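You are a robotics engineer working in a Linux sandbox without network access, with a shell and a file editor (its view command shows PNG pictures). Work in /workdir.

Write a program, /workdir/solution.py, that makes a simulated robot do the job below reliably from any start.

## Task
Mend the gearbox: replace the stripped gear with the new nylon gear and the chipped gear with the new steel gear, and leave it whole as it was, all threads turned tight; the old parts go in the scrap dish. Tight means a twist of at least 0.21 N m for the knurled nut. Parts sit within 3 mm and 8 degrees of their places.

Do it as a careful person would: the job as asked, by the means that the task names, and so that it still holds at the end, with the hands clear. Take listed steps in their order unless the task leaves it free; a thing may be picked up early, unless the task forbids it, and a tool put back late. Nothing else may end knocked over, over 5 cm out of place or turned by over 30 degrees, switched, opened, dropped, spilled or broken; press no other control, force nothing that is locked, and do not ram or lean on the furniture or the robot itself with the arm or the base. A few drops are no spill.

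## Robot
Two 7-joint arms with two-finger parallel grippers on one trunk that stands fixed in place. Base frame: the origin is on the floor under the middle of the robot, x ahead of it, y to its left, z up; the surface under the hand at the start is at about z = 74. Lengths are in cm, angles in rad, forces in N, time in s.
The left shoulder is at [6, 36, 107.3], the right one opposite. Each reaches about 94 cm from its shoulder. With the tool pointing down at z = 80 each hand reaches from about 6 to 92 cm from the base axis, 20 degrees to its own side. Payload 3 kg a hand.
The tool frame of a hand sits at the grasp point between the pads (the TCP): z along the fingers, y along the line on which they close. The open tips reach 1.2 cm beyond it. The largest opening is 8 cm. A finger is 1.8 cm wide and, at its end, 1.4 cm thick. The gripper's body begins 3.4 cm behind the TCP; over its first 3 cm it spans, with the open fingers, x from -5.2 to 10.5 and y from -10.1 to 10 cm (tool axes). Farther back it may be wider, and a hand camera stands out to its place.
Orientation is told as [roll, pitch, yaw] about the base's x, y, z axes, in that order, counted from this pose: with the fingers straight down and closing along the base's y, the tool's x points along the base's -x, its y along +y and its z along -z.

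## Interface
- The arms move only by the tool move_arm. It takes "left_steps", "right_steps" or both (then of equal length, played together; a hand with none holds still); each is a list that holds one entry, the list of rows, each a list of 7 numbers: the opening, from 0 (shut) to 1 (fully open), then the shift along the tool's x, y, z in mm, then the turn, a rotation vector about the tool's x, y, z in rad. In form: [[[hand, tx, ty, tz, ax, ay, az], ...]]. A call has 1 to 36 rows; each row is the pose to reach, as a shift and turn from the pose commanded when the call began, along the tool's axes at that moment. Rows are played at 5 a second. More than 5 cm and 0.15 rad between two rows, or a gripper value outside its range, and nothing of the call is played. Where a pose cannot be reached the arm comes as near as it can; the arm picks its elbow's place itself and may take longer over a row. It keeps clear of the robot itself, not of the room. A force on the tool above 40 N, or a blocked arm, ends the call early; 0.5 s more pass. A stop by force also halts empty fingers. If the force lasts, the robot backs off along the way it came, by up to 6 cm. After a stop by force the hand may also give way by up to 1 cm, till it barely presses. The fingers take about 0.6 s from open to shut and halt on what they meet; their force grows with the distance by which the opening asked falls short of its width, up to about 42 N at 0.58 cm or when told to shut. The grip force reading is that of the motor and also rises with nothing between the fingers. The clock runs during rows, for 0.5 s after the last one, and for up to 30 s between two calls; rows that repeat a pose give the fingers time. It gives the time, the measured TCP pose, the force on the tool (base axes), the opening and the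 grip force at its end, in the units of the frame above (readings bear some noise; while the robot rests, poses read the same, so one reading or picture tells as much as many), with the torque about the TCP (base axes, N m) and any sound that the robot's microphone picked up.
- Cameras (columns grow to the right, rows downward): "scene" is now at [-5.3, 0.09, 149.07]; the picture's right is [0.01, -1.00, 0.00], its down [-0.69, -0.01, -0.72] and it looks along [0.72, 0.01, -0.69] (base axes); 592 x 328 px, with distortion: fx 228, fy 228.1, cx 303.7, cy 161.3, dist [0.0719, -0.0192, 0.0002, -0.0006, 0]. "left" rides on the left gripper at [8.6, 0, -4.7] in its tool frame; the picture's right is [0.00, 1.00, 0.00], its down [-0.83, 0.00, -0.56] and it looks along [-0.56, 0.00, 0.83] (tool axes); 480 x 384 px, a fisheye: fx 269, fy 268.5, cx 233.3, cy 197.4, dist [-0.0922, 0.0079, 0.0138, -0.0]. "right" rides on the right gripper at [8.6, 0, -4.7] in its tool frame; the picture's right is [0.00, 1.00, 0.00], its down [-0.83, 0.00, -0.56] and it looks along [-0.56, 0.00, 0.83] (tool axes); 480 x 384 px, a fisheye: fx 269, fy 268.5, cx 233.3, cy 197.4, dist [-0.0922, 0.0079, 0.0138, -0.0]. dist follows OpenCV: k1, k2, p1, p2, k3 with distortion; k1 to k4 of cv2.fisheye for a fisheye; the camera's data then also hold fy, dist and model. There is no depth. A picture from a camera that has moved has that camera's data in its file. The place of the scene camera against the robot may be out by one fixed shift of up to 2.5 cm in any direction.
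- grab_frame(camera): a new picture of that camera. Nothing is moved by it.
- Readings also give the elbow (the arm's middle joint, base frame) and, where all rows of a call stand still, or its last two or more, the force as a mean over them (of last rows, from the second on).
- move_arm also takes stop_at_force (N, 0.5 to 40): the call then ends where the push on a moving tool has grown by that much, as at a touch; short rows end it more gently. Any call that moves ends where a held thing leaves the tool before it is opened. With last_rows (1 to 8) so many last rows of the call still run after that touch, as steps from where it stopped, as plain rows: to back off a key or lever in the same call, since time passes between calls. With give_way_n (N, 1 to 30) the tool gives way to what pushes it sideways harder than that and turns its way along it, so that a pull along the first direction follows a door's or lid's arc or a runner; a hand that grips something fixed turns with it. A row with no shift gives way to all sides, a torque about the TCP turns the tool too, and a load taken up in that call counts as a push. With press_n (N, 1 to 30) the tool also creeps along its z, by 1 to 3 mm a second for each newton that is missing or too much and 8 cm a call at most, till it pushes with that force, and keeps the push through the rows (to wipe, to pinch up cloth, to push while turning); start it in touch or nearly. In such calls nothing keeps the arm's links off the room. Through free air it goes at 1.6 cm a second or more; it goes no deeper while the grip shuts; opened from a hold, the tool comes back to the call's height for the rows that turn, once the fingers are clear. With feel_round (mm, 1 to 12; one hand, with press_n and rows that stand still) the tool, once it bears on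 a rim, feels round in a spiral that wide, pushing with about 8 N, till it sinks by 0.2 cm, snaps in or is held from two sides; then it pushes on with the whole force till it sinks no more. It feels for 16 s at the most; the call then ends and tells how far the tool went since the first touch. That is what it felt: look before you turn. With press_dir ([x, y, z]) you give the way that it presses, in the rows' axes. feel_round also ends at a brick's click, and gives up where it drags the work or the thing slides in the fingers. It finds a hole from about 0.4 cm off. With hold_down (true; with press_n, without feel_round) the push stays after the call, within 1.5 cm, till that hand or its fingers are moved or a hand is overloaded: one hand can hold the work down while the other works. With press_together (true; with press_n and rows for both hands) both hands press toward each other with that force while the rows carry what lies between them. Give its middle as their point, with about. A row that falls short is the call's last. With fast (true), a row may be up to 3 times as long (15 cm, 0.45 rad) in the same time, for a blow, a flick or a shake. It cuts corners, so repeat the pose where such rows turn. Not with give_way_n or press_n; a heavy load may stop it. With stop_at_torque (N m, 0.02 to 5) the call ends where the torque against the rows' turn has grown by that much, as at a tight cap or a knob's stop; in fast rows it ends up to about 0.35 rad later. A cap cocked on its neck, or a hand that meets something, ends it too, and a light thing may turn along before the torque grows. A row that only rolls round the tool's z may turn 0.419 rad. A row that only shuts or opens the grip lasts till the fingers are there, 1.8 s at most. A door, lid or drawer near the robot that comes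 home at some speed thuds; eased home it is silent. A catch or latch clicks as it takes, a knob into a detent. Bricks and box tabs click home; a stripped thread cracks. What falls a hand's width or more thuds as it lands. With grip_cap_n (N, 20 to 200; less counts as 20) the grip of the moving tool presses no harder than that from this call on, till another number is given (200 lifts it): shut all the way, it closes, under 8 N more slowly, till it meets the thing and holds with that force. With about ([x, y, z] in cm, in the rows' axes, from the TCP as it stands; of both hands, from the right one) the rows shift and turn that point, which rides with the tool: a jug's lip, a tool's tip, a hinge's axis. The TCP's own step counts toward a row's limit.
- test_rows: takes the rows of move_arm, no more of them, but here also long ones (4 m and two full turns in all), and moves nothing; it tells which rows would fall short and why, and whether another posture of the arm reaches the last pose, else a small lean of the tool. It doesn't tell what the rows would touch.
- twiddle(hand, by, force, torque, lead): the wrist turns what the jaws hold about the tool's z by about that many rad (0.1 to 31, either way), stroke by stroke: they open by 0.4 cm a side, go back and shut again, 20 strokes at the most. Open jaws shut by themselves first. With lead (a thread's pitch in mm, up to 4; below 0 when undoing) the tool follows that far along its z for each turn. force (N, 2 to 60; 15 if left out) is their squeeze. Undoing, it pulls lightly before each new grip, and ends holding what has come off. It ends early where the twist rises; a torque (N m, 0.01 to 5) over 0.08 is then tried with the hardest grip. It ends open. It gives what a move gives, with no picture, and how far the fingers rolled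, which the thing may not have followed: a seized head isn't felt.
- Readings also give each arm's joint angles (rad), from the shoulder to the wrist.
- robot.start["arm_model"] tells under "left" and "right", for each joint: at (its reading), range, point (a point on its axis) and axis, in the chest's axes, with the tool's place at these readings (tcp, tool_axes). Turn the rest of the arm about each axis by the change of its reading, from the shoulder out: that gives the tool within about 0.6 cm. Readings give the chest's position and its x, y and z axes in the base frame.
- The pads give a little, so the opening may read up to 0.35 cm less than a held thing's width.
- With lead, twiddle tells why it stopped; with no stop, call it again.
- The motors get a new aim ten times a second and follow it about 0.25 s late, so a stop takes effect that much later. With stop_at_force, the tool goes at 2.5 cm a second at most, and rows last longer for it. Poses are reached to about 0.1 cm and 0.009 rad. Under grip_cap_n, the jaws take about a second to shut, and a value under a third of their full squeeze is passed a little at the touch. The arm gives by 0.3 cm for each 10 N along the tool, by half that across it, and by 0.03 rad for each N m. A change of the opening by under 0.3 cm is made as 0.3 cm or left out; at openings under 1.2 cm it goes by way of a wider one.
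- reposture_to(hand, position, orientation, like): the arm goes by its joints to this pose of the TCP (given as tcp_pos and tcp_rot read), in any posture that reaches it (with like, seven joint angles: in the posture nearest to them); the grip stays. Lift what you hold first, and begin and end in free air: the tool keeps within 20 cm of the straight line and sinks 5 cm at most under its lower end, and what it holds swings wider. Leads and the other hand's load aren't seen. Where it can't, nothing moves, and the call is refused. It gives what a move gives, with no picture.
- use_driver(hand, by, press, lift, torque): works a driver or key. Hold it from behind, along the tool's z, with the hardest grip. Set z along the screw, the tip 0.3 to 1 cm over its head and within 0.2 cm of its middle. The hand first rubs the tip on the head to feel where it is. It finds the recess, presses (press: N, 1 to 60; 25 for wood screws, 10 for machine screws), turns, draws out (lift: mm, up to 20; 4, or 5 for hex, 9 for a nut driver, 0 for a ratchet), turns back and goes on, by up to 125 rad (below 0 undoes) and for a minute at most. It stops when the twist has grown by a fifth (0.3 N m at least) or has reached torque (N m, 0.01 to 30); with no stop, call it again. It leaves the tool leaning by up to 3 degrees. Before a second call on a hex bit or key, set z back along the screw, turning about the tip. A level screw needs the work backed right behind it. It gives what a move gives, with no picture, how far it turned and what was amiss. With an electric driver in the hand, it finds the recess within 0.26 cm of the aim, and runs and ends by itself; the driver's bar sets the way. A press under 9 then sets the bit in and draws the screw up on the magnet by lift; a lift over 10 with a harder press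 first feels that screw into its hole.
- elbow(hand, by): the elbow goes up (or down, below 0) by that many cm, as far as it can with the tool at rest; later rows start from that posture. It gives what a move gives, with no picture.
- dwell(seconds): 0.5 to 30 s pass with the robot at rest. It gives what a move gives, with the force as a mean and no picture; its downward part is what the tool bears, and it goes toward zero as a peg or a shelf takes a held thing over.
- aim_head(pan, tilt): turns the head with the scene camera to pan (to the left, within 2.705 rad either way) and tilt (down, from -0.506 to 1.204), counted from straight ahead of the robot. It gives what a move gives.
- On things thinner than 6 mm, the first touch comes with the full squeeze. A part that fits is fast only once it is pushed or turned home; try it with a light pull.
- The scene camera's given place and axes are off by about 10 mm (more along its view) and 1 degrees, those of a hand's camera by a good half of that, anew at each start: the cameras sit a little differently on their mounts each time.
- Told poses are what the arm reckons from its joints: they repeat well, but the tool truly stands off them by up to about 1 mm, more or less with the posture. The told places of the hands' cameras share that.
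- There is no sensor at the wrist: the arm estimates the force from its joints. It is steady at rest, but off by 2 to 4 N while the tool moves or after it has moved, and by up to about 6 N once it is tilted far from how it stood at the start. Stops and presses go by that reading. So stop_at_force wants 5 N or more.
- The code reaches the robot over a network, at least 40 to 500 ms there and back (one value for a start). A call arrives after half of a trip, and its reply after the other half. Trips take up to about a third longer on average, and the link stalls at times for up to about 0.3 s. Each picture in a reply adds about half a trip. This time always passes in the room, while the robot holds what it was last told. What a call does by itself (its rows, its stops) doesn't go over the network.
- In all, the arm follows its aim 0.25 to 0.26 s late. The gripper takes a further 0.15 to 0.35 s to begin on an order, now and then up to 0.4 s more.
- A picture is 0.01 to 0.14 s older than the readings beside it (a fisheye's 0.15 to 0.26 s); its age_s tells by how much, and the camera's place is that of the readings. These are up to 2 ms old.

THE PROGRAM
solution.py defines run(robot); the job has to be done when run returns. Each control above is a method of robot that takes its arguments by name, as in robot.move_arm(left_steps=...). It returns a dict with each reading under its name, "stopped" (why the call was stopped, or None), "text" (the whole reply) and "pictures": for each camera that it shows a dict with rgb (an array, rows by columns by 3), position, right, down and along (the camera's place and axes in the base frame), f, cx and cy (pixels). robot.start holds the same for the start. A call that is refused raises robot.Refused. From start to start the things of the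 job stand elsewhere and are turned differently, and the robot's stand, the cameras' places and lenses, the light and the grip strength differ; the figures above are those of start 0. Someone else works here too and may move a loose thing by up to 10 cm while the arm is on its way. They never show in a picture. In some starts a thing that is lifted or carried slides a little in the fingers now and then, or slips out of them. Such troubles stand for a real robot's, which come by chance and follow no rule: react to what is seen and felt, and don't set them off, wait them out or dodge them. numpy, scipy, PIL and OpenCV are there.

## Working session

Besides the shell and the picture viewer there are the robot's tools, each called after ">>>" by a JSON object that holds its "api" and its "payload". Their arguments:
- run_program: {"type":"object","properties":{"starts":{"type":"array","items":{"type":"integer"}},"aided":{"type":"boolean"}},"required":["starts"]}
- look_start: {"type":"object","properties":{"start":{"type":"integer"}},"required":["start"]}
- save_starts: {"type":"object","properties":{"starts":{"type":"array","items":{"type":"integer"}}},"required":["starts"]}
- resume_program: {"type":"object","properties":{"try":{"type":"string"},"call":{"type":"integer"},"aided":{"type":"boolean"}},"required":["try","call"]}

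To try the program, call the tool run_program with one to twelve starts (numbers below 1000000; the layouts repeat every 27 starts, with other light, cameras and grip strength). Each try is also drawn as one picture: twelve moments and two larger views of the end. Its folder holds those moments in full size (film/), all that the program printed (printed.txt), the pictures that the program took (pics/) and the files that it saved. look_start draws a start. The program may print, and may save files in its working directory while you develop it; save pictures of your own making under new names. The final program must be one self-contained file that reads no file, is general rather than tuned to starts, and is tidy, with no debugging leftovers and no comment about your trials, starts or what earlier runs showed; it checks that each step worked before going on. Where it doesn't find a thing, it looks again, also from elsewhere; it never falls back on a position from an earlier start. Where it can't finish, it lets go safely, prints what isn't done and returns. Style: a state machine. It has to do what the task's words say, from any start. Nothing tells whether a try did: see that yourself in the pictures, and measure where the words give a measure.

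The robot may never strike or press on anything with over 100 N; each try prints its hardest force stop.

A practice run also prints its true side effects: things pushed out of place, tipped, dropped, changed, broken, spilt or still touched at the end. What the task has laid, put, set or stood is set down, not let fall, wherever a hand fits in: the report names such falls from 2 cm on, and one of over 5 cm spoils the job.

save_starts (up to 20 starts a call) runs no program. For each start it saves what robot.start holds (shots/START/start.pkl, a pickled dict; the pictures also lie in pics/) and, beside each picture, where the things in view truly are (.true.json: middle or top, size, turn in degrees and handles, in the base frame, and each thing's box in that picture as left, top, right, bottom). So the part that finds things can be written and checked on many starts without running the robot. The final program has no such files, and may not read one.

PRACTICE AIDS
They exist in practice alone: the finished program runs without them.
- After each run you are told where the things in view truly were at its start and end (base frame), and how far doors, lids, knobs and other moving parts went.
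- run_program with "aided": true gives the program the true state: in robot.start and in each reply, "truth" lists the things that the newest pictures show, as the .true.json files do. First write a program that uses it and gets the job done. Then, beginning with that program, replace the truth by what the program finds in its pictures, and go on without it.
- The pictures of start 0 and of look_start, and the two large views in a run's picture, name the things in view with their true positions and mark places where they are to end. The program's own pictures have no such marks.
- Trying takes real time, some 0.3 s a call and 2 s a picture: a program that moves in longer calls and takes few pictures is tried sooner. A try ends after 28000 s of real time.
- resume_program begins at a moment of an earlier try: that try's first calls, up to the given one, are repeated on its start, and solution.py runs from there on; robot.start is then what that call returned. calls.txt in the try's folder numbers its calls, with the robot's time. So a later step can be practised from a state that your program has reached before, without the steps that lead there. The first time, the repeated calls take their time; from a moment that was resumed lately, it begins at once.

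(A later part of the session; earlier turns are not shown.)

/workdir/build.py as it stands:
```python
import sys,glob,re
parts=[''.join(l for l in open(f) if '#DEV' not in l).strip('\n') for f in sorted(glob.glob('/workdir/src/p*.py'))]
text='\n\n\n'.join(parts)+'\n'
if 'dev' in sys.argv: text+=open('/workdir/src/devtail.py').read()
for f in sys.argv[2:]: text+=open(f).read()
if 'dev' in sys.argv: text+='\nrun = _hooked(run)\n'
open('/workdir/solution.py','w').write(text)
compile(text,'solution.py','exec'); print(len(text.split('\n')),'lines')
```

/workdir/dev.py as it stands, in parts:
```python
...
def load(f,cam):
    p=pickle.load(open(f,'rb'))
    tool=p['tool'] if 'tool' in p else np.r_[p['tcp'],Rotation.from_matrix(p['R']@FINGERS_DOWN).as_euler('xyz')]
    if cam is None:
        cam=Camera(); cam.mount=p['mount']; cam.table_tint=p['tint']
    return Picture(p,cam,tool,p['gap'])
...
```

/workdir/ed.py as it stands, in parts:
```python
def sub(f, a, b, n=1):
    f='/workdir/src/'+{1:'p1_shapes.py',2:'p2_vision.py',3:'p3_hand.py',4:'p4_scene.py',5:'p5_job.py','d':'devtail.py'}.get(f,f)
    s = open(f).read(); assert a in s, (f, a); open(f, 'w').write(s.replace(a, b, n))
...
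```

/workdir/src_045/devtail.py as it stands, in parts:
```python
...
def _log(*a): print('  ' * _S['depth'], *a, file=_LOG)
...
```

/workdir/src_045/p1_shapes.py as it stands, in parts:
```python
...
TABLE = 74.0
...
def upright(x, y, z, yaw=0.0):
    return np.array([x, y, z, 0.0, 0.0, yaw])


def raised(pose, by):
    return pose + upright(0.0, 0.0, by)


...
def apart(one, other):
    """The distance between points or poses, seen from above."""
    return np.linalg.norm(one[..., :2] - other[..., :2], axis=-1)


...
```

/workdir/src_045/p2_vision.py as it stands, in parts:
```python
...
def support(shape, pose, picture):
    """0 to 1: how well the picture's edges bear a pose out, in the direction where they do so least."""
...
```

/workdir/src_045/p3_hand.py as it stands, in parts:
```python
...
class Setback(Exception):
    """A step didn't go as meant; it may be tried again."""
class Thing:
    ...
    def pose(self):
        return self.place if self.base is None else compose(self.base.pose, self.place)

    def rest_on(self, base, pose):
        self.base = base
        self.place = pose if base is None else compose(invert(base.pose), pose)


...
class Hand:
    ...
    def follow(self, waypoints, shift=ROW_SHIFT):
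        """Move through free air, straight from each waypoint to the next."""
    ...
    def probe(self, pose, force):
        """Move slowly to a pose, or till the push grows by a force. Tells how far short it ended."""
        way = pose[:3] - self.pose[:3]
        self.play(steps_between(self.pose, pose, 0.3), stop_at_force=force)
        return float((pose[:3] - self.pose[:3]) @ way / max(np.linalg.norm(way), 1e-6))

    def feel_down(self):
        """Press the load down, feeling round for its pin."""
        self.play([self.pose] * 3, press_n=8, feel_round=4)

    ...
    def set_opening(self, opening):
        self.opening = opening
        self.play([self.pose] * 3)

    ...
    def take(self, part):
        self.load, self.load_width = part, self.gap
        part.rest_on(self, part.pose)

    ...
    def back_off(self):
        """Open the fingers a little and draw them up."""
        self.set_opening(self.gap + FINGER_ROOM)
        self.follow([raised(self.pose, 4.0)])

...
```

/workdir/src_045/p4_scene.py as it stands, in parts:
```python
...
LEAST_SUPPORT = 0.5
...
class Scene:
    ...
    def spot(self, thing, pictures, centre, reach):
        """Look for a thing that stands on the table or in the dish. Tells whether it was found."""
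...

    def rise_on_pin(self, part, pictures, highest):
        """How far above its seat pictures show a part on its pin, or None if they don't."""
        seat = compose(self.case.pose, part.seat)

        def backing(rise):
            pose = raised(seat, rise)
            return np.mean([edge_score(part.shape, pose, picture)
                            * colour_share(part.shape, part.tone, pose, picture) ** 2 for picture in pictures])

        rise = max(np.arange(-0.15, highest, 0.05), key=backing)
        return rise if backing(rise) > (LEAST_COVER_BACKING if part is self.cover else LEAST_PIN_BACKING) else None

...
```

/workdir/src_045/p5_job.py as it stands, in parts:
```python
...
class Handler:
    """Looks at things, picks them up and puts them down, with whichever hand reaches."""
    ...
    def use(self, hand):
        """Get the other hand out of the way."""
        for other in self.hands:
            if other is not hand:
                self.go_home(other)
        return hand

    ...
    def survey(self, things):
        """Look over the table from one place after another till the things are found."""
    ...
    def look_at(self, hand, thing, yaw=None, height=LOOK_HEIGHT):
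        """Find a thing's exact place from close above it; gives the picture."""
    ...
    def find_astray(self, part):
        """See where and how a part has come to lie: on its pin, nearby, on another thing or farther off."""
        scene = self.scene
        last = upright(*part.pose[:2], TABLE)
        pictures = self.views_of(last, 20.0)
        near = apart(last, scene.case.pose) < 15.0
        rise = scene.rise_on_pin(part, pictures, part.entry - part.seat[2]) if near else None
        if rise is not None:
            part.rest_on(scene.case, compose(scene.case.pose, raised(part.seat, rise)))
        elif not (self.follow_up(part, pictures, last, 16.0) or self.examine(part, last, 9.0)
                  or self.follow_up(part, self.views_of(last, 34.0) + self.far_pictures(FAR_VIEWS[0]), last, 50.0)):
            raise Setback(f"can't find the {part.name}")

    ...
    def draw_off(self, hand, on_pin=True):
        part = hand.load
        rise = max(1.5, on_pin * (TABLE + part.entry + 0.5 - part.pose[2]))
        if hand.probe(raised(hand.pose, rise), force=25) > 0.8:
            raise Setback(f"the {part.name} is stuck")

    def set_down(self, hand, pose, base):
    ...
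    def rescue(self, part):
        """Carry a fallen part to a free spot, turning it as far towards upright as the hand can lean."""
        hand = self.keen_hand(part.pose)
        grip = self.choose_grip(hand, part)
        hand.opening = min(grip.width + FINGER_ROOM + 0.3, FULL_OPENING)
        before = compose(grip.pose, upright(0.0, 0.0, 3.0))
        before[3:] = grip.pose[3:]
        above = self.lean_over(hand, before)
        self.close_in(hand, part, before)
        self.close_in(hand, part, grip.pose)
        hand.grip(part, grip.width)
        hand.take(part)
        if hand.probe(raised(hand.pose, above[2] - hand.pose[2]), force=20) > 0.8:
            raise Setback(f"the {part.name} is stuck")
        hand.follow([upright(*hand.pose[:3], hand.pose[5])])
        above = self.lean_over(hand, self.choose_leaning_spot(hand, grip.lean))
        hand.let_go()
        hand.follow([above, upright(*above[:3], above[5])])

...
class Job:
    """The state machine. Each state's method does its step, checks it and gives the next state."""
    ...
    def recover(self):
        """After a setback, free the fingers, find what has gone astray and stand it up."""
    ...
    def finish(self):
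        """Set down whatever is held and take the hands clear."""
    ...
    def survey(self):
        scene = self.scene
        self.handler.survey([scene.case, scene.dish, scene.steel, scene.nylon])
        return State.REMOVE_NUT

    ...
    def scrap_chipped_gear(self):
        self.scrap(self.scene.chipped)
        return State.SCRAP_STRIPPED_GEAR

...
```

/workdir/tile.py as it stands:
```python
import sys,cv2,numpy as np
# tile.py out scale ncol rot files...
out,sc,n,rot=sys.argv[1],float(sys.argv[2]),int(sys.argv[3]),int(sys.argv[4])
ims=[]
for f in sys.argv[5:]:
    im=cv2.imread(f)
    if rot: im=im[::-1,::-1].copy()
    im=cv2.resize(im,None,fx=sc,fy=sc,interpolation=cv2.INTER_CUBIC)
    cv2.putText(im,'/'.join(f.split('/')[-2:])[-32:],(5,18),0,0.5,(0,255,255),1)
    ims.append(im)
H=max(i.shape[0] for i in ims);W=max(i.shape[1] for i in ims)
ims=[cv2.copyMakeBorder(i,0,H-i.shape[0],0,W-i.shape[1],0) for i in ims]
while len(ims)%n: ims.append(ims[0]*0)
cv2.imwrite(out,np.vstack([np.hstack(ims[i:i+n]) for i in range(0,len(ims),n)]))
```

```bash
cd /workdir && cp solution.py /workdir/final_047.py.txt && cat > solution.py <<'EOF'
import numpy as np
def run(robot):
    s = robot.start
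    print({k: s[k] for k in s if k.startswith("right_") and "joint" not in k})
    rise = 60.0
    rows = [[0.0, 0, 0, -3.0 * (k + 1), 0, 0, 0] for k in range(int(rise / 3))]
    r = robot.move_arm(right_steps=[rows], stop_at_force=25)
    print(r["text"])
    robot.grab_frame(camera="right")
    robot.grab_frame(camera="scene")
    print(robot.dwell(seconds=1.0)["text"])
    robot.grab_frame(camera="right")
EOF
grep -n "STUD\b.*=\|^POST\|^WHEEL\|^CLUSTER\|^COVER\|^NUT\|^OPEN_CASE\|^TABLE\|^BOSS" src/p1_shapes.py; sed -n 68,125p src/p1_shapes.py
```

```text
17:TABLE = 74.0
99:STUD = disc(0.4, 0.0, 11.1)
100:POST = disc(0.4, 0.0, 6.5, x=-4.46)
105:NUT = Shape((disc(1.47, 0.6, 1.9),), (bore(0.4, 1.9),), (disc(0.8, 0.0, 0.6),))
106:CLUSTER = Shape((disc(2.28, 0.0, 1.4, 1.5), disc(1.08, 1.4, 3.8, 1.5)), (bore(0.4, 3.8),))
107:WHEEL = Shape((disc(3.22, 0.0, 0.8, 1.2), disc(1.08, 0.8, 2.8)), (bore(0.4, 2.8),))
108:COVER = Shape((housing(0.0, 3.4), disc(1.78, 3.4, 5.2)), (bore(0.45, 5.2),))
109:BOSS = Shape(COVER.blocks[1:], COVER.rims)
110:OPEN_CASE = Shape((housing(0.5, 4.6),), (Block(-1.9, 0.3, 7.2, 4.4, 0.8, 4.6, 4.6),),
111:                  (MOTOR, STUD, POST, WORM, COLLAR) + DOWELS, floor=2.2)

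def square_grid(centre, half, step):
    """Points round a centre; the first index runs along x, the second along y."""
    axis = np.arange(-int(half / step), int(half / step) + 1) * step
    return np.stack(np.meshgrid(axis, axis, indexing="ij"), -1) + np.asarray(centre)[:2]


# ---------------------------------------------------------------- shapes

# An upright prism over a rounded rectangle, in its part's own axes; blur is the
# uncertainty of its outline in a picture, in pixels (large for teeth).
Block = namedtuple("Block", "x y half_x half_y radius foot top blur", defaults=(0.6,))
# Blocks give outlines and take up room, rims only give outlines, bulk only takes up room.
# With a floor, the first block is hollow down to that height.
Shape = namedtuple("Shape", "blocks rims bulk floor teeth", defaults=((), (), None, ()))
WALL = 0.4


def disc(radius, foot, top, blur=0.6, x=0.0, y=0.0):
    return Block(x, y, radius, radius, radius, foot, top, blur)


def bore(radius, top):
    return disc(radius, top, top, 0.3)


def housing(foot, top):
    return Block(-1.9, 0.3, 7.6, 4.8, 1.2, foot, top)


MOTOR = Block(-15.2, 2.9, 5.7, 3.2, 0.5, 0.0, 6.8)
STUD = disc(0.4, 0.0, 11.1)
POST = disc(0.4, 0.0, 6.5, x=-4.46)
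WORM = Block(-5.0, 2.9, 4.5, 0.8, 0.3, 2.2, 4.5)
COLLAR = disc(0.8, 0.0, 4.7)
DOWELS = (disc(0.3, 0.0, 6.1, x=-8.25, y=0.3), disc(0.3, 0.0, 6.1, x=4.5, y=0.3))

NUT = Shape((disc(1.47, 0.6, 1.9),), (bore(0.4, 1.9),), (disc(0.8, 0.0, 0.6),))
CLUSTER = Shape((disc(2.28, 0.0, 1.4, 1.5), disc(1.08, 1.4, 3.8, 1.5)), (bore(0.4, 3.8),))
WHEEL = Shape((disc(3.22, 0.0, 0.8, 1.2), disc(1.08, 0.8, 2.8)), (bore(0.4, 2.8),))
COVER = Shape((housing(0.0, 3.4), disc(1.78, 3.4, 5.2)), (bore(0.45, 5.2),))
BOSS = Shape(COVER.blocks[1:], COVER.rims)
OPEN_CASE = Shape((housing(0.5, 4.6),), (Block(-1.9, 0.3, 7.2, 4.4, 0.8, 4.6, 4.6),),
                  (MOTOR, STUD, POST, WORM, COLLAR) + DOWELS, floor=2.2)
DISH = Shape((Block(0.0, 0.0, 6.0, 8.0, 1.7, 0.0, 2.2),), floor=0.4)


def closed_case(cover_foot, nut_foot=None):
    blocks = (housing(0.5, cover_foot + 3.4), disc(1.78, cover_foot + 3.4, cover_foot + 5.2))
    if nut_foot is None:
        return Shape(blocks, (), (MOTOR, STUD))
    return Shape(blocks + (disc(1.47, nut_foot + 0.6, nut_foot + 1.9),), (bore(0.4, nut_foot + 1.9),), (MOTOR,))


def is_round(shape):
    return shape.blocks[0].half_x == shape.blocks[0].radius
```

>>> {"api": "resume_program", "payload": {"try": "047_start127", "call": 137}}

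```text
start 127: the program ran to its end; ended at 301 s after 5 calls; force stops 0; side effects: gb case is still touched; picture: runs/048_start127/film.png
truly, at the start (base frame, cm): gear case middle [75.4, -3.4, 79.6], turned -75.0 degrees; nylon gear middle [57.8, 12.5, 75.9], turned -54.0 degrees; steel gear middle [62.0, 24.0, 75.4], turned -90.0 degrees; gearbox cover middle [76.4, -9.0, 81.2], turned -75.0 degrees; knurled nut middle [76.6, -11.0, 84.7], turned -75.0 degrees; scrap top [55.9, -1.0, 74.4], turned 104.0 degrees; scrap dish middle [55.9, -1.0, 75.1], turned 104.0 degrees
truly, at the end (base frame, cm): gear case middle [75.4, -4.1, 82.1], turned -79.0 degrees; nylon gear middle [57.8, 12.5, 75.9], turned -54.0 degrees; steel gear middle [62.0, 24.0, 75.4], turned -90.0 degrees; gearbox cover middle [71.0, -29.0, 76.6], turned -75.0 degrees; knurled nut middle [63.0, -17.0, 74.9], turned -8.0 degrees; stripped gear middle [75.2, -7.4, 82.2], turned -79.0 degrees; chipped gear middle [76.2, -11.5, 84.2], turned -76.0 degrees; scrap top [55.9, -1.0, 74.4], turned 104.0 degrees; leaflet middle [96.1, -6.7, 87.3], turned -91.0 degrees; scrap dish middle [55.9, -1.0, 75.1], turned 104.0 degrees
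{'right_tcp_pos': [76.61, -11.08, 81.99], 'right_tcp_rot': [-0.002, 0.0, 1.121], 'right_ft_force': [1.7, -0.2, 1.1], 'right_mean force': [1.74, -0.13, 1.01], 'right_ft_torque': [0.09, 0.17, 0.12], 'right_finger_gap': 2.13, 'right_finger_force': 43.3, 'right_elbow': [35.5, -28.4, 119.02]}
clock: 298.8
left_tcp_pos: [35.06, 30.97, 104.0]
left_tcp_rot: [0.0, 0.0, -0.002]
left_ft_force: [0.5, -0.9, -1.1]
left_ft_torque: [0.22, 0.18, 0.12]
left_finger_gap: 8.0
left_finger_force: 0.1
left_joint angles: [0.131, -0.812, 0.04, 2.859, 0.033, 1.094, 0.143]
left_elbow: [-11.19, 37.91, 135.0]
right_tcp_pos: [76.46, -10.91, 87.48]
right_tcp_rot: [-0.001, 0.005, 1.126]
right_ft_force: [1.0, 3.0, -20.3]
right_ft_torque: [0.01, -0.13, 0.05]
right_finger_gap: 0.78
right_finger_force: 42.7
right_joint angles: [0.194, 0.864, 0.213, 1.285, -0.197, 1.016, -0.688]
right_elbow: [34.4, -28.72, 121.7]
right joints allow a turn about the tool's z of: [3.142, -3.142]
chest position: [0.06, -0.03, 107.31]
chest axes: [[1.0, 0.0, -0.0005], [0.0, 1.0, 0.0], [0.0005, 0.0, 1.0]]
head pan, tilt: [0.04, 0.789]
clock: 301.0
left_tcp_pos: [35.05, 30.97, 104.0]
left_tcp_rot: [0.0, 0.0, -0.002]
left_ft_force: [0.6, -1.0, -1.2]
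left_mean force: [0.62, -0.96, -1.16]
left_ft_torque: [0.22, 0.18, 0.13]
left_finger_gap: 8.0
left_finger_force: 0.0
left_joint angles: [0.131, -0.813, 0.04, 2.859, 0.033, 1.094, 0.143]
left_elbow: [-11.19, 37.91, 135.0]
right_tcp_pos: [76.46, -10.91, 87.49]
right_tcp_rot: [-0.001, 0.005, 1.126]
right_ft_force: [1.0, 2.9, -20.2]
right_mean force: [0.94, 2.94, -20.22]
right_ft_torque: [0.01, -0.15, 0.04]
right_finger_gap: 0.78
right_finger_force: 43.5
right_joint angles: [0.194, 0.864, 0.213, 1.285, -0.197, 1.016, -0.688]
right_elbow: [34.4, -28.72, 121.7]
chest position: [0.06, -0.03, 107.31]
chest axes: [[1.0, 0.0, -0.0005], [0.0, 1.0, 0.0], [0.0005, 0.0, 1.0]]
head pan, tilt: [0.04, 0.789]
```

```bash
cd /workdir && cp final_047.py.txt solution.py && ls runs/047_start129/pics | grep png | tr '\n' ' '; A=runs/046_start120/pics; B=runs/045_start114/pics; C=runs/046_start119/pics; D=runs/045_start116/pics; E=runs/045_start117/pics; python3 tile.py /tmp/miss.png 0.7 4 1 $A/{272,274,284,288}_*.png $B/{233,235,244,250}_*.png $C/{206,208,217,221}_*.png $D/{243,245,254,260}_*.png $E/{277,279,287,294}_*.png
```

```text
000_left.png 000_right.png 000_scene.png 003_left.png 006_left.png 008_right.png 011_right.png 014_right.png 016_right.png 018_right.png 021_right.png 023_right.png 026_right.png 136_right.png 139_right.png 146_right.png 151_right.png 155_right.png 161_right.png 167_right.png 170_right.png 173_right.png 179_right.png 181_right.png 183_right.png 189_right.png 192_right.png 194_right.png 201_right.png 203_right.png 205_right.png 207_right.png 213_right.png 216_right.png 224_right.png 227_left.png 229_left.png 231_left.png 234_left.png 236_left.png 238_left.png 243_left.png 246_left.png 255_left.png 257_left.png 259_left.png 261_left.png 264_left.png 266_left.png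 269_right.png 271_right.png 280_right.png 282_right.png 284_right.png 286_right.png 288_right.png 290_right.png 293_right.png 295_right.png 297_right.png 299_right.png 301_right.png 306_right.png 310_right.png 318_right.png 320_right.png 322_right.png 328_right.png 331_right.png 338_right.png 340_right.png 507_right.png 509_right.png 511_right.png 513_right.png 
```

View /tmp/miss.png

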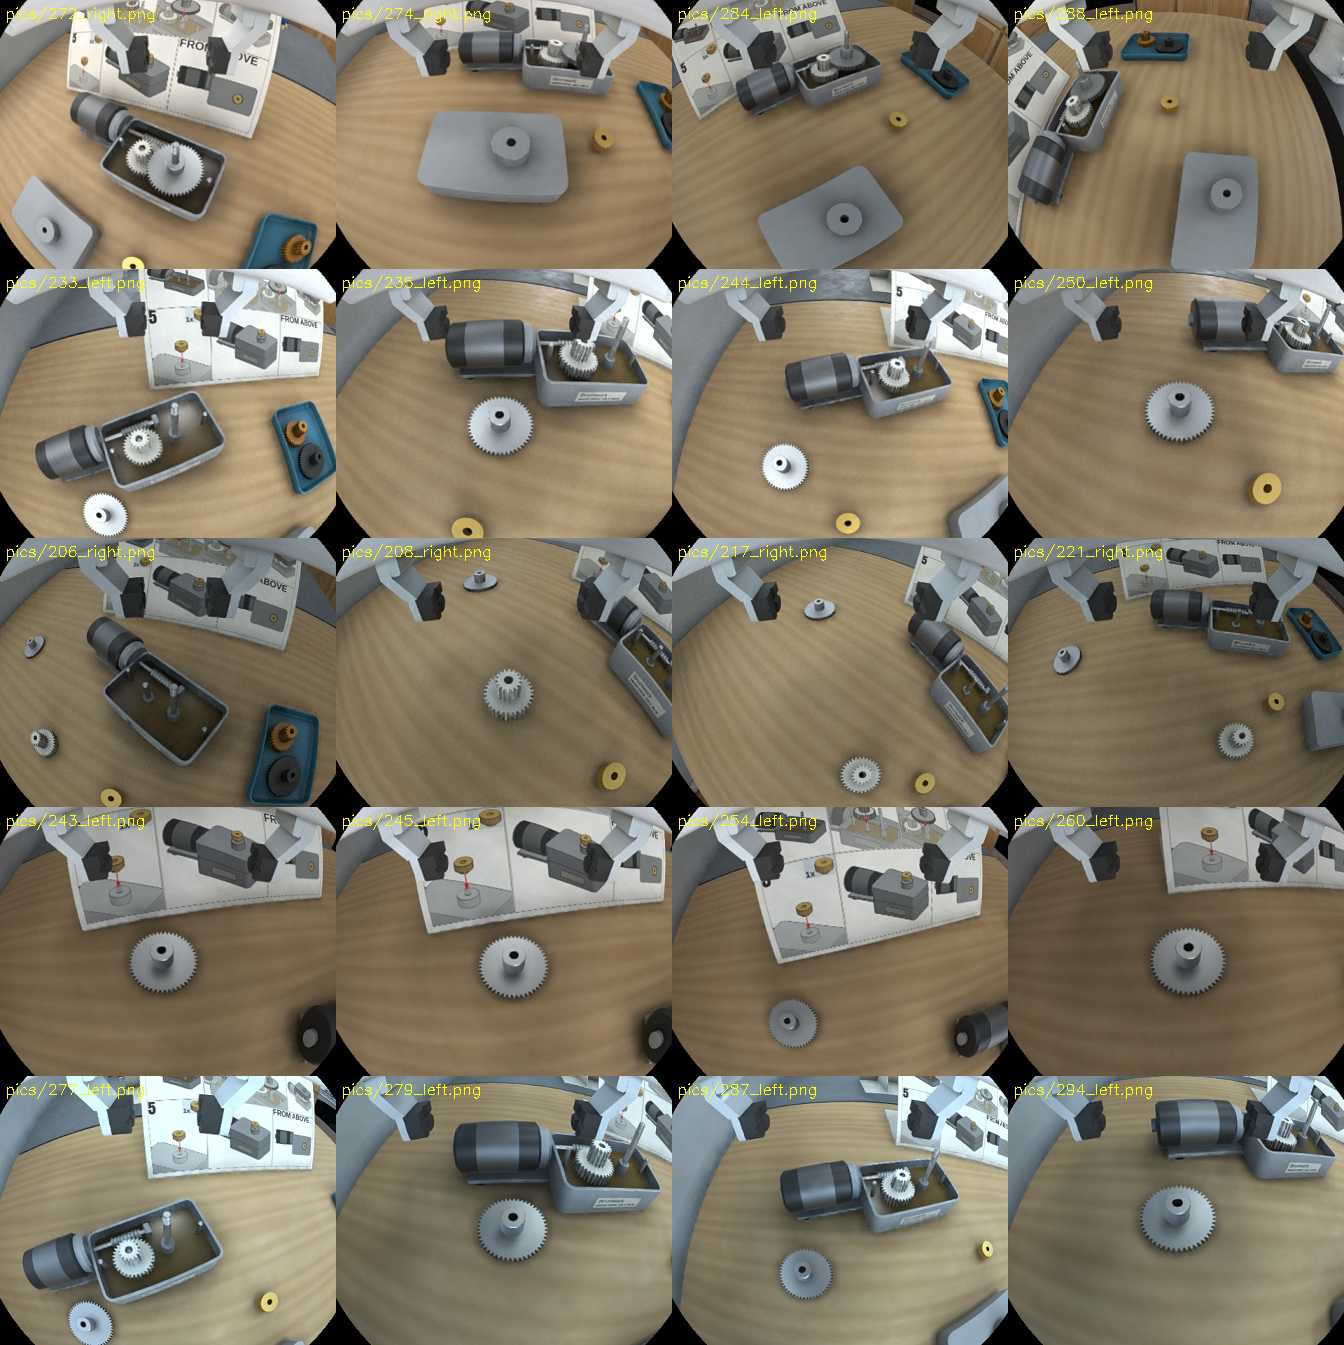

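```bash
cd /workdir && cp -r src src_047 && cat ed.py && cat src/devtail.py && cat e11a.py e11.py && cat lg3.sh && sed -n 155,200p src/p2_vision.py
```

```text
def sub(f, a, b, n=1):
    f='/workdir/src/'+{1:'p1_shapes.py',2:'p2_vision.py',3:'p3_hand.py',4:'p4_scene.py',5:'p5_job.py','d':'devtail.py'}.get(f,f)
    s = open(f).read(); assert a in s, (f, a); open(f, 'w').write(s.replace(a, b, n))
def between(f, a, b, new):
    f='/workdir/src/'+{1:'p1_shapes.py',2:'p2_vision.py',3:'p3_hand.py',4:'p4_scene.py',5:'p5_job.py','d':'devtail.py'}.get(f,f)
    s = open(f).read(); i=s.index(a); k=s.index(b,i+1) if b else len(s); open(f,'w').write(s[:i]+new+s[k:])


# ======== development hooks (not part of the final program)
import pickle as _pk, time as _time, functools as _ft, traceback as _tb
np.set_printoptions(precision=2, suppress=True, linewidth=200)
_LOG = open('log.txt', 'w', buffering=1)
_S = dict(n=0, depth=0, truth={}, clock=0, pic=0)
_NAMES = {'gear case': 'gear case', 'cover': 'gearbox cover'}
def _log(*a): print('  ' * _S['depth'], *a, file=_LOG)
def _true(thing):
    t = _S['truth'].get(_NAMES.get(thing.name, thing.name))
    if not t or 'centre' not in t: return None
    y = np.radians(t['yaw']); R = np.array([[np.cos(y), -np.sin(y)], [np.sin(y), np.cos(y)]]); c = np.array(t['centre'][:2])
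    if thing.name == 'gear case': c = c - R @ [-7.653, 0.79]
    if thing.name == 'cover': c = c - R @ [-1.9, 0.3]
    return np.r_[c, t['foot_top_z'][0], np.radians(t['tilt']), 0, y]
def _cmp(thing):
    if thing.place is None: return f'{thing.name} missing'
    q = thing.pose; t = _true(thing); s = f'{thing.name} on {getattr(thing.base, "name", getattr(thing.base, "side", None))} {q}'
    if t is not None:
        s += f' ERR {q[:3] - t[:3]} tilt {t[3]:.2f}' + ('' if is_round(thing.shape) else f' yaw {wrap(q[5] - t[5]):.3f}')
    return s
class _Proxy:
    def __init__(s, r): s._r = r; s.start = r.start; s.Refused = r.Refused
    def __getattr__(s, name):
        def f(**kw):
            try: res = getattr(s._r, name)(**kw)
            except s._r.Refused as e: _log('REFUSED', name, e); raise
            _S['n'] += 1; _S['clock'] = res.get('clock', _S['clock'])
            for t in res.get('truth') or []: _S['truth'][t['name']] = t
            if name == 'grab_frame': _S['last'] = res; return res
            if name == 'dwell': return res
            h = kw.get('hand') or ('left' if 'left_steps' in kw else 'right')
            extra = '|'.join(l for l in res['text'].split('\n') if not l.startswith(('left_', 'right_', 'left j', 'right j', 'stops so', 'chest', 'head', 'clock')))
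            opts = {k: (len(v[0]) if k.endswith('steps') else v) for k, v in kw.items() if k != 'hand'}
            if h + '_tcp_pos' in res:
                _log(f"#{_S['n']} {res['clock']}", name[:4], opts, res[h + '_tcp_pos'], res[h + '_tcp_rot'], 'F', res[h + '_ft_force'], 'Tz', res[h + '_ft_torque'][2], 'g', res[h + '_finger_gap'], res[h + '_finger_force'], 'E', [round(x) for x in res[h + '_elbow']], extra[:330])
            else: _log(name, extra[:300])
            return res
        return f
def _wrap(cls, name, show=True):
    orig = getattr(cls, name)
    @_ft.wraps(orig)
    def f(self, *a, **k):
        args = [getattr(x, 'name', getattr(x, 'side', x)) for x in a if not isinstance(x, (Picture, list))]
        if show: _log('>', name, *args); _S['depth'] += 1
        try: out = orig(self, *a, **k)
        finally: _S['depth'] -= show
        things = [x for x in a if isinstance(x, Thing)] or [x.load for x in a if isinstance(x, Hand) and x.load and name == 'measure_grip']
        if name in ('spot', 'track', 'calibrate_on', 'measure_grip'):
            pics = [x for x in a if isinstance(x, Picture)] or next((x for x in a if isinstance(x, list)), [])
            for t in things:
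                _log('=', name, out, _cmp(t), 'sup', [round(support(t.shape, t.pose, p), 2) for p in pics if t.place is not None], t.place if name == 'measure_grip' else a[0].camera.mount * [1, 1, 1, 100, 100, 100] if name == 'calibrate_on' else '')
        elif out is not None and not isinstance(out, Picture): _log('=', name, getattr(out, 'side', out))
        if name in ('find_astray', 'lift'): _log('  is', _cmp(things[0]), a[0].sighting_error if name == 'lift' else '')
        return out
    setattr(cls, name, f)
for _n in ('spot', 'track', 'rise_on_pin'): _wrap(Scene, _n, False)
_wrap(Job, 'twist_on_nut', False); _wrap(Job, 'twist_readings', False); _wrap(Scene, 'sightings', False)
for _n in ('measure_grip', 'choose_yaw', 'free_spot', 'dish_spot'): _wrap(Handler, _n, False)
for _n in ('survey', 'look_at', 'look_round', 'calibrate_on', 'pick', 'reach_for', 'lift', 'set_down', 'thread_on', 'find_astray', 'examine', 'rescue', 'choose_grip'):
    if hasattr(Handler, _n): _wrap(Handler, _n)
for _s in State:
    if hasattr(Job, _s.name.lower()): _wrap(Job, _s.name.lower())
_fl = fit_lying
def fit_lying(*a):
    out = _fl(*a); _log('= fit_lying', round(out[0], 2), out[1], len(a[2]), 'seeds'); return out
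_pic = Hand.picture
def _picture(self):
    p = _pic(self); _S['pic'] += 1
    d = dict(p.lens); d.update(tool=p.tool, gap=self.gap, mount=self.camera.mount, tint=self.camera.table_tint, truth=_S['last'].get('truth'), load=self.load and (self.load.name, self.load.place))
    _pk.dump(d, open(f"v{_S['pic']:03d}.pkl", 'wb')); _log(f"#{_S['n']} picture v{_S['pic']:03d}", self.side)
    return p
Hand.picture = _picture
_init = Setback.__init__
def _setback(self, msg): _log('SETBACK', msg); Exception.__init__(self, msg)
Setback.__init__ = _setback
def _hooked(_run):
    def run(robot):
        try: _run(_Proxy(robot))
        except Exception:
            _log(_tb.format_exc()); raise
    return run
SEED=1; RANGE=(1.0, 13.0); CHANCE=0.35

# practice: parts are let fall on purpose while carried over and near the case
_run0 = run
def run(robot):
    job = Job(robot); sc = job.scene
    rng = np.random.default_rng(int(robot.start['left_tcp_pos'][0] * 100) + SEED)
    plan = {}
    play = Hand.play
    travel = Handler.travel
    state = dict(travel=False)
    def trav(self, hand, aim):
        state['travel'] = True
        try: return travel(self, hand, aim)
        finally: state['travel'] = False
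    def dropping(self, poses, **options):
        part = self.load
        if part and state['travel'] and not part.astray and not options:
            key = (part.name, sc.nylon.base is sc.case and part in (sc.nut, sc.cover))
            if key not in plan: plan[key] = rng.uniform(*RANGE) if rng.random() < CHANCE else None
            d = plan[key]
            if d is not None:
                seat = compose(sc.case.pose, part.seat)
                path = [self.pose] + list(poses); r = [apart(p, seat) for p in path]
                for i in range(len(poses)):
                    if (r[i] - d) * (r[i + 1] - d) < 0:
                        plan[key] = None
                        at = path[i] + (path[i + 1] - path[i]) * (d - r[i]) / (r[i + 1] - r[i])
                        play(self, list(poses[:i]) + [at, at])
                        _log('DROP', part.name, 'at', to_local(sc.case.pose, part.pose[:3]))
                        self.load = None; self.set_opening(self.gap + 1.2); self.robot.dwell(seconds=1.5)
                        self.play([raised(self.pose, 1.0)] * 2)
                        self.load = part; self.set_opening(0.0)
                        self.load = None; part.rest_on(None, upright(*self.pose[:2], TABLE, 0)); part.astray = True
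                        raise Setback('dropped, but still something in the fingers')
        return play(self, poses, **options)
    Hand.play = dropping; Handler.travel = trav
    job.run()
#!/bin/bash
# recovery digest
grep "DROP\|SETBACK\|= fit_lying\|  is \|= choose_grip\|> examine\|> rescue\|Traceback\|= twist_on\|force'.*row\|REFUSED" runs/$1/log.txt | awk '/DROP|slipped/{f=1} /> (remove|scrap|fit|start)_/{f=0} f' | grep -v "#[0-9]" | sed "s/ \+/ /g; s/np.float64//g; s/array//g; s/\[ /[/g" | cut -c1-${2:-170}
    across = xx * nx * nx + 2 * xy * nx * ny + yy * ny * ny
    return np.maximum(2 * across - xx - yy, 0) / (xx + yy + 4.0)


def support(shape, pose, picture):
    """0 to 1: how well the picture's edges bear a pose out, in the direction where they do so least."""
    edges = visible_edges(shape, pose, picture)
    if len(edges.points) < FEWEST_EDGES:
        return 0.0
    values = edge_support(picture.slopes(0.8), edges.pixels, edges.normals)
    angles = np.arange(6) * math.pi / 6
    weights = (edges.normals @ [np.cos(angles), np.sin(angles)]) ** 2 / edges.blur[:, None]
    return float((values @ weights / (weights.sum(0) + 1.0)).min())


def best_shift(shape, pose, picture, reach, turns):
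    """The pose, shifted over its floor and turned, whose outlines lie best on edges."""
    shifts = square_grid((0, 0), reach, 0.12).reshape(-1, 2)
    ways = np.eye(3)[:2]
    tensor = picture.slopes(1.3)
    best, best_score = pose, -1.0
    for turn in turns:
        turned = pose + upright(0, 0, 0, turn)
        edges = visible_edges(shape, turned, picture)
        if len(edges.points) < FEWEST_EDGES:
            continue
        points = to_base(turned, edges.points)
        rates = np.stack([picture.project(points + 0.5 * way) - picture.project(points - 0.5 * way) for way in ways])
        pixels = edges.pixels + np.tensordot(shifts, rates, 1)
        scores = np.average(edge_support(tensor, pixels, edges.normals), axis=1, weights=1 / edges.blur)
        if scores.max() > best_score:
            best, best_score = turned + upright(*shifts[scores.argmax()] @ ways), scores.max()
    return best


def edge_score(shape, pose, picture):
    """0 to 1: how well the picture's edges bear a pose out, on the whole."""
    edges = visible_edges(shape, pose, picture)
    if len(edges.points) < FEWEST_EDGES:
        return 0.0
    weights = 1 / edges.blur
    return float(edge_support(picture.slopes(1.0), edges.pixels, edges.normals) @ weights / (weights.sum() + 5.0))


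def best_rise(shape, pose, picture, lowest, highest):
    """How far above a pose a shape's outlines lie best on edges, and their score."""
```

```bash
cd /workdir && ls runs/*/log.txt | wc -l; grep -h "'stop_at_force': 2[05]" runs/0[2-4]*/log.txt | python3 -c "
import sys,re,numpy as np
fz=[];n=0
for l in sys.stdin:
    m=re.search(r'F \[(.*?)\]',l); f=[float(x) for x in m.group(1).split(',')]; fz.append(f[2])
    tail=l.split('E [')[1].split(']',1)[1].strip()
    if tail or f[2]<-7: print(l.strip()[:300])
print(len(fz),np.percentile(fz,[0,1,5,50,95,100]))
" | tail -30
```

```text
79
#263 595.9 move {'left_steps': 5, 'stop_at_force': 25} [42.85, 43.49, 78.62] [-0.007, -0.002, 0.199] F [-2.8, -0.4, -2.3] Tz -0.02 g 2.16 38.0 E [22, 27, 134] hardest press of base, trunk or arm so far: 43 N
#285 642.1 move {'left_steps': 5, 'stop_at_force': 25} [61.36, 33.43, 78.78] [-0.004, -0.002, -0.043] F [-2.7, -1.4, -4.4] Tz -0.03 g 2.14 37.6 E [28, 48, 128] hardest press of base, trunk or arm so far: 43 N
#211 432.4 move {'left_steps': 5, 'stop_at_force': 25} [65.14, 4.77, 77.84] [0.004, -0.435, -0.658] F [-0.8, -0.2, -3.9] Tz -0.04 g 6.66 34.7 E [32, 26, 125] hardest press of base, trunk or arm so far: 45 N
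#234 477.2 move {'left_steps': 5, 'stop_at_force': 25} [65.22, 11.61, 77.82] [0.005, -0.431, -0.388] F [0.5, 1.2, -1.7] Tz 0.0 g 6.62 35.3 E [31, 26, 126] hardest press of base, trunk or arm so far: 45 N
#259 527.2 move {'left_steps': 5, 'stop_at_force': 25} [65.18, 14.45, 77.92] [-0.002, -0.436, 1.789] F [1.3, -1.7, -3.1] Tz -0.04 g 6.62 35.0 E [25, 11, 118] hardest press of base, trunk or arm so far: 45 N
#291 570.9 move {'left_steps': 5, 'stop_at_force': 25} [62.64, 9.64, 77.77] [0.003, -0.433, -0.431] F [0.5, -2.0, -2.5] Tz 0.16 g 6.66 34.9 E [29, 24, 127] hardest press of base, trunk or arm so far: 45 N
#314 616.9 move {'left_steps': 5, 'stop_at_force': 25} [67.22, 12.78, 77.98] [-0.004, -0.427, 0.491] F [0.8, 0.1, -1.4] Tz 0.11 g 6.66 34.9 E [27, 17, 124] hardest press of base, trunk or arm so far: 45 N
#341 671.0 move {'right_steps': 5, 'stop_at_force': 25} [47.92, -20.93, 77.22] [0.0, -0.434, 0.344] F [1.2, 1.6, -2.8] Tz -0.24 g 2.85 35.0 E [28, -30, 131] hardest press of base, trunk or arm so far: 45 N
#366 724.2 move {'right_steps': 5, 'stop_at_force': 25} [48.54, -22.57, 77.23] [-0.005, -0.429, 0.304] F [1.6, 1.4, -3.0] Tz -0.23 g 2.89 34.6 E [27, -53, 126] hardest press of base, trunk or arm so far: 45 N
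#388 773.6 move {'right_steps': 5, 'stop_at_force': 25} [47.56, -22.98, 77.11] [0.0, 0.004, 0.396] F [1.1, 0.5, -2.5] Tz -0.18 g 2.92 35.1 E [26, -38, 133] hardest press of base, trunk or arm so far: 45 N
#141 299.4 move {'right_steps': 23, 'stop_at_force': 25} [70.49, -16.27, 87.55] [0.0, 0.0, -0.225] F [0.7, 0.6, -0.6] Tz -0.02 g 0.0 28.8 E [30, -29, 128] stopped in row 19 (right hand): the held thing left the tool; the commanded pose is now the measured one
#113 237.5 move {'right_steps': 5, 'stop_at_force': 25} [64.24, -16.43, 88.19] [0.0, 0.005, 1.773] F [0.5, 0.8, -0.3] Tz 0.19 g 1.3 0.1 E [27, -34, 132] stopped in row 5 (right hand): the held thing left the tool; the commanded pose is now the measured one
#563 1178.8 move {'right_steps': 24, 'stop_at_force': 20} [47.18, -3.65, 78.5] [0.002, 0.384, 1.365] F [0.6, -1.2, -0.5] Tz -0.17 g 0.0 31.8 E [26, -23, 129] stopped in row 10 (right hand): the held thing left the tool; the commanded pose is now the measured one
#197 447.7 move {'right_steps': 24, 'stop_at_force': 20} [70.01, -14.35, 84.79] [-0.002, 0.555, -0.021] F [-2.2, -0.1, 0.2] Tz -0.16 g 0.0 31.8 E [37, -29, 115] stopped in row 12 (right hand): the held thing left the tool; the commanded pose is now the measured one
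678 [-6.5 -6.  -5.1 -2.1  0.1  2.1]
```

```bash
cd /workdir && python3 - <<'EOF'
from ed import *
sub(3, '''    def feel_down(self):''', '''    def pull_up(self, rise):
        """Raise the load, too gently to lift the case if the fingers should lose the load and shut on the stud."""
        aim = raised(self.pose, rise)
        if all(self.probe(aim, force=10) > 0.8 for _ in range(3)):
            raise Setback(f"the {self.load.name} is stuck")

    def feel_down(self):''')
sub(5, '''        rise = max(1.5, on_pin * (TABLE + part.entry + 0.5 - part.pose[2]))
        if hand.probe(raised(hand.pose, rise), force=25) > 0.8:
            raise Setback(f"the {part.name} is stuck")
''', '''        hand.pull_up(max(1.5, on_pin * (TABLE + part.entry + 0.5 - part.pose[2])))
''')
sub(5, '''        if hand.probe(raised(hand.pose, above[2] - hand.pose[2]), force=20) > 0.8:
            raise Setback(f"the {part.name} is stuck")
''', '''        hand.pull_up(above[2] - hand.pose[2])
''')
sub(5, '''        near = apart(last, scene.case.pose) < 15.0
''', '''        near = apart(last, scene.case.pose) < 15.0
        if near and part is not scene.cover:  # a fallen cover hides the case and may be taken for it
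            scene.follow_if_moved(scene.case, pictures)
''')
sub(4, '''    def rise_on_pin(self, part, pictures, highest):''', '''    def follow_if_moved(self, thing, pictures):
        """Find a thing anew if none of the pictures shows it in its place."""
        if all(support(thing.shape, thing.pose, picture) < LEAST_SUPPORT for picture in pictures):
            self.spot(thing, pictures, thing.pose, 14.0)

    def rise_on_pin(self, part, pictures, highest):''')
EOF
diff -r src src_047; cat > e12.py <<'EOF'

# practice: the case's place is put wrong on purpose before a part is looked for
_run0 = run
def run(robot):
    job = Job(robot); sc = job.scene
    find = Handler.find_astray
    def wrong(self, part):
        _log('TRUE CASE', sc.case.pose)
        sc.case.place = sc.case.place + upright(1.0, 2.6, 0, 0.06)
        find(self, part)
        _log('CASE NOW', sc.case.pose)
    Handler.find_astray = wrong
    job.run()
EOF
python3 build.py dev e12.py
```

```text
diff -r src/p3_hand.py src_047/p3_hand.py
212,217d211
<     def pull_up(self, rise):
<         """Raise the load, too gently to lift the case if the fingers should lose the load and shut on the stud."""
<         aim = raised(self.pose, rise)
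<         if all(self.probe(aim, force=10) > 0.8 for _ in range(3)):
<             raise Setback(f"the {self.load.name} is stuck")
< 
diff -r src/p4_scene.py src_047/p4_scene.py
95,99d94
<     def follow_if_moved(self, thing, pictures):
<         """Find a thing anew if none of the pictures shows it in its place."""
<         if all(support(thing.shape, thing.pose, picture) < LEAST_SUPPORT for picture in pictures):
<             self.spot(thing, pictures, thing.pose, 14.0)
< 
diff -r src/p5_job.py src_047/p5_job.py
197,198d196
<         if near and part is not scene.cover:  # a fallen cover hides the case and may be taken for it
<             scene.follow_if_moved(scene.case, pictures)
385c383,385
<         hand.pull_up(max(1.5, on_pin * (TABLE + part.entry + 0.5 - part.pose[2])))
---
>         rise = max(1.5, on_pin * (TABLE + part.entry + 0.5 - part.pose[2]))
>         if hand.probe(raised(hand.pose, rise), force=25) > 0.8:
>             raise Setback(f"the {part.name} is stuck")
438c438,439
<         hand.pull_up(above[2] - hand.pose[2])
---
>         if hand.probe(raised(hand.pose, above[2] - hand.pose[2]), force=20) > 0.8:
>             raise Setback(f"the {part.name} is stuck")
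1906 lines
```

>>> {"api": "run_program", "payload": {"starts": [127], "aided": true}}

```text
start 127: the program ran to its end; ended at 797 s after 405 calls; force stops 0; side effects: none; picture: runs/049_start127/film.png
truly, at the start (base frame, cm): gear case middle [75.4, -3.4, 79.6], turned -75.0 degrees; nylon gear middle [57.8, 12.5, 75.9], turned -54.0 degrees; steel gear middle [62.0, 24.0, 75.4], turned -90.0 degrees; gearbox cover middle [76.4, -9.0, 81.2], turned -75.0 degrees; knurled nut middle [76.6, -11.0, 84.7], turned -75.0 degrees; scrap top [55.9, -1.0, 74.4], turned 104.0 degrees; scrap dish middle [55.9, -1.0, 75.1], turned 104.0 degrees
truly, at the end (base frame, cm): gear case middle [75.5, -3.5, 79.6], turned -77.0 degrees; steel gear middle [76.5, -11.1, 80.1], turned -113.0 degrees; gearbox cover middle [76.4, -9.2, 81.2], turned -77.0 degrees; knurled nut middle [76.4, -11.1, 84.7], turned -21.0 degrees; stripped gear middle [59.7, -2.4, 76.3], turned -76.0 degrees; chipped gear middle [52.8, -1.7, 75.8], turned -102.0 degrees; scrap top [55.9, -1.0, 74.4], turned 104.0 degrees
The nut has taken a twist of 0.40 N m.
The gearbox is mended.
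```

```bash
cd /workdir && cat > e13.py <<'EOF'

# practice: from the moment when the chipped gear is gripped on its shaft
def run(robot):
    job = Job(robot); sc = job.scene; h = job.handler; hand = h.hands[1]
    sc.case.place = upright(76.6, -11.05, TABLE, -1.32)
    sc.cover.rest_on(None, upright(71.2, -30.9, TABLE, -1.31))
    sc.nut.rest_on(None, upright(63.0, -17.0, TABLE))
    hand.opening = 0.0
    hand.take(sc.chipped)
    try:
        h.draw_off(hand)
        print('no slip'); return
    except Setback as s:
        print('setback', s)
    r = robot.grab_frame(camera='right')
    print('after the stop', [(t['name'], t['centre'], t['tilt']) for t in r['truth'] if 'centre' in t and t['name'] in ('gear case', 'chipped gear')])
    hand.back_off()
    r = robot.grab_frame(camera='right')
    print('after letting go', [(t['name'], t['centre'], t['tilt']) for t in r['truth'] if 'centre' in t and t['name'] in ('gear case', 'chipped gear')])
    h.survey([sc.dish, sc.steel, sc.nylon])
    h.look_at(h.use(hand), sc.case)
    print('case', sc.case.pose)
    sc.case.place = sc.case.place + upright(1.0, 2.6, 0, 0.06)
    job.recover()
    print('case', sc.case.pose, 'gear on', getattr(sc.chipped.base, 'name', None), sc.chipped.place)
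    job.scrap_chipped_gear()
    job.finish()
EOF
python3 build.py dev e13.py
```

```text
1920 lines
```

>>> {"api": "resume_program", "payload": {"try": "047_start127", "call": 137, "aided": true}}

```text
start 127: the program ran to its end; ended at 299 s after 1 calls; force stops 0; side effects: gb chipped gear is still touched; picture: runs/050_start127/film.png
truly, at the start (base frame, cm): gear case middle [75.4, -3.4, 79.6], turned -75.0 degrees; nylon gear middle [57.8, 12.5, 75.9], turned -54.0 degrees; steel gear middle [62.0, 24.0, 75.4], turned -90.0 degrees; gearbox cover middle [76.4, -9.0, 81.2], turned -75.0 degrees; knurled nut middle [76.6, -11.0, 84.7], turned -75.0 degrees; scrap top [55.9, -1.0, 74.4], turned 104.0 degrees; scrap dish middle [55.9, -1.0, 75.1], turned 104.0 degrees
truly, at the end (base frame, cm): gear case middle [75.4, -3.4, 79.6], turned -75.0 degrees; nylon gear middle [57.8, 12.5, 75.9], turned -54.0 degrees; steel gear middle [62.0, 24.0, 75.4], turned -90.0 degrees; gearbox cover middle [71.0, -29.0, 76.6], turned -75.0 degrees; knurled nut middle [63.0, -17.0, 74.9], turned -8.0 degrees; stripped gear middle [75.5, -6.6, 78.9], turned -75.0 degrees; chipped gear middle [76.6, -11.0, 87.0], turned -74.0 degrees; scrap top [55.9, -1.0, 74.4], turned 104.0 degrees; leaflet middle [96.1, -6.7, 87.3], turned -91.0 degrees; scrap dish middle [55.9, -1.0, 75.1], turned 104.0 degrees
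no slip
```

```bash
cd /workdir && python3 - <<'EOF'
s=open('e13.py').read()
s=s.replace("""    hand.opening = 0.0
    hand.take(sc.chipped)
""","""    hand.opening = 0.0
    hand.take(sc.chipped)
    hand.load = None
    hand.set_opening(3.4)
    hand.follow([raised(hand.pose, 1.4)])
    hand.set_opening(0.0)
    print('gap', hand.gap)
    hand.load = sc.chipped
""")
open('e13.py','w').write(s)
EOF
python3 build.py dev e13.py
```

```text
1926 lines
```

>>> {"api": "resume_program", "payload": {"try": "047_start127", "call": 137, "aided": true}}

```text
start 127: the program ran to its end; ended at 396 s after 56 calls; force stops 0; side effects: none; picture: runs/051_start127/film.png
truly, at the start (base frame, cm): gear case middle [75.4, -3.4, 79.6], turned -75.0 degrees; nylon gear middle [57.8, 12.5, 75.9], turned -54.0 degrees; steel gear middle [62.0, 24.0, 75.4], turned -90.0 degrees; gearbox cover middle [76.4, -9.0, 81.2], turned -75.0 degrees; knurled nut middle [76.6, -11.0, 84.7], turned -75.0 degrees; scrap top [55.9, -1.0, 74.4], turned 104.0 degrees; scrap dish middle [55.9, -1.0, 75.1], turned 104.0 degrees
truly, at the end (base frame, cm): gear case middle [75.4, -3.4, 79.6], turned -76.0 degrees; nylon gear middle [57.8, 12.5, 75.9], turned -54.0 degrees; steel gear middle [62.0, 24.0, 75.4], turned -90.0 degrees; gearbox cover middle [71.0, -29.0, 76.6], turned -75.0 degrees; knurled nut middle [63.0, -17.0, 74.9], turned -8.0 degrees; stripped gear middle [75.5, -6.6, 78.9], turned -76.0 degrees; chipped gear middle [52.8, -1.8, 75.8], turned -9.0 degrees; scrap top [55.9, -1.0, 74.4], turned 104.0 degrees
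gap 0.78
setback the chipped gear slipped out of the fingers
after the stop [('gear case', [75.4, -3.4, 79.6], 0), ('chipped gear', [76.6, -11.0, 80.1], 0)]
after letting go [('gear case', [75.4, -3.4, 79.6], 0), ('chipped gear', [76.6, -11.0, 80.1], 0)]
case [ 76.55 -11.03  74.     0.     0.    -1.32]
case [ 76.55 -11.    74.     0.     0.    -1.32] gear on gear case [0.   0.   4.65 0.   0.   0.  ]
```

```bash
cd /workdir && python3 build.py && cp -r src src_052 && cp solution.py final_052.py.txt && md5sum solution.py && awk 'length>120' solution.py | wc -l && grep -n -i "truth\|pickle\|open(\|#DEV\|_log" solution.py; python3 -m pyflakes solution.py 2>&1 | head; sed -n 1,22p solution.py
```

```text
1808 lines
2ad127971e3af9c870223ce3f9a9f036  solution.py
0
python3.13: No module named pyflakes
"""Mend the gearbox: take it apart, swap both gears, close it and tighten the nut.

Lengths are in cm. A pose is [x, y, z, roll, pitch, yaw]. A part's origin lies at its
foot, on its bore; the case's lies under its stud, with x pointing away from the motor.
A hand's pose is that of its TCP, with z pointing up the gripper and the camera at -x.
"""
import math
from collections import Counter, namedtuple
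from enum import Enum, auto
from functools import lru_cache
from itertools import product

import cv2
import numpy as np
from scipy.spatial.transform import Rotation

TABLE = 74.0
FINGERS_DOWN = np.diag([-1.0, 1.0, -1.0])


# ---------------------------------------------------------------- poses
```

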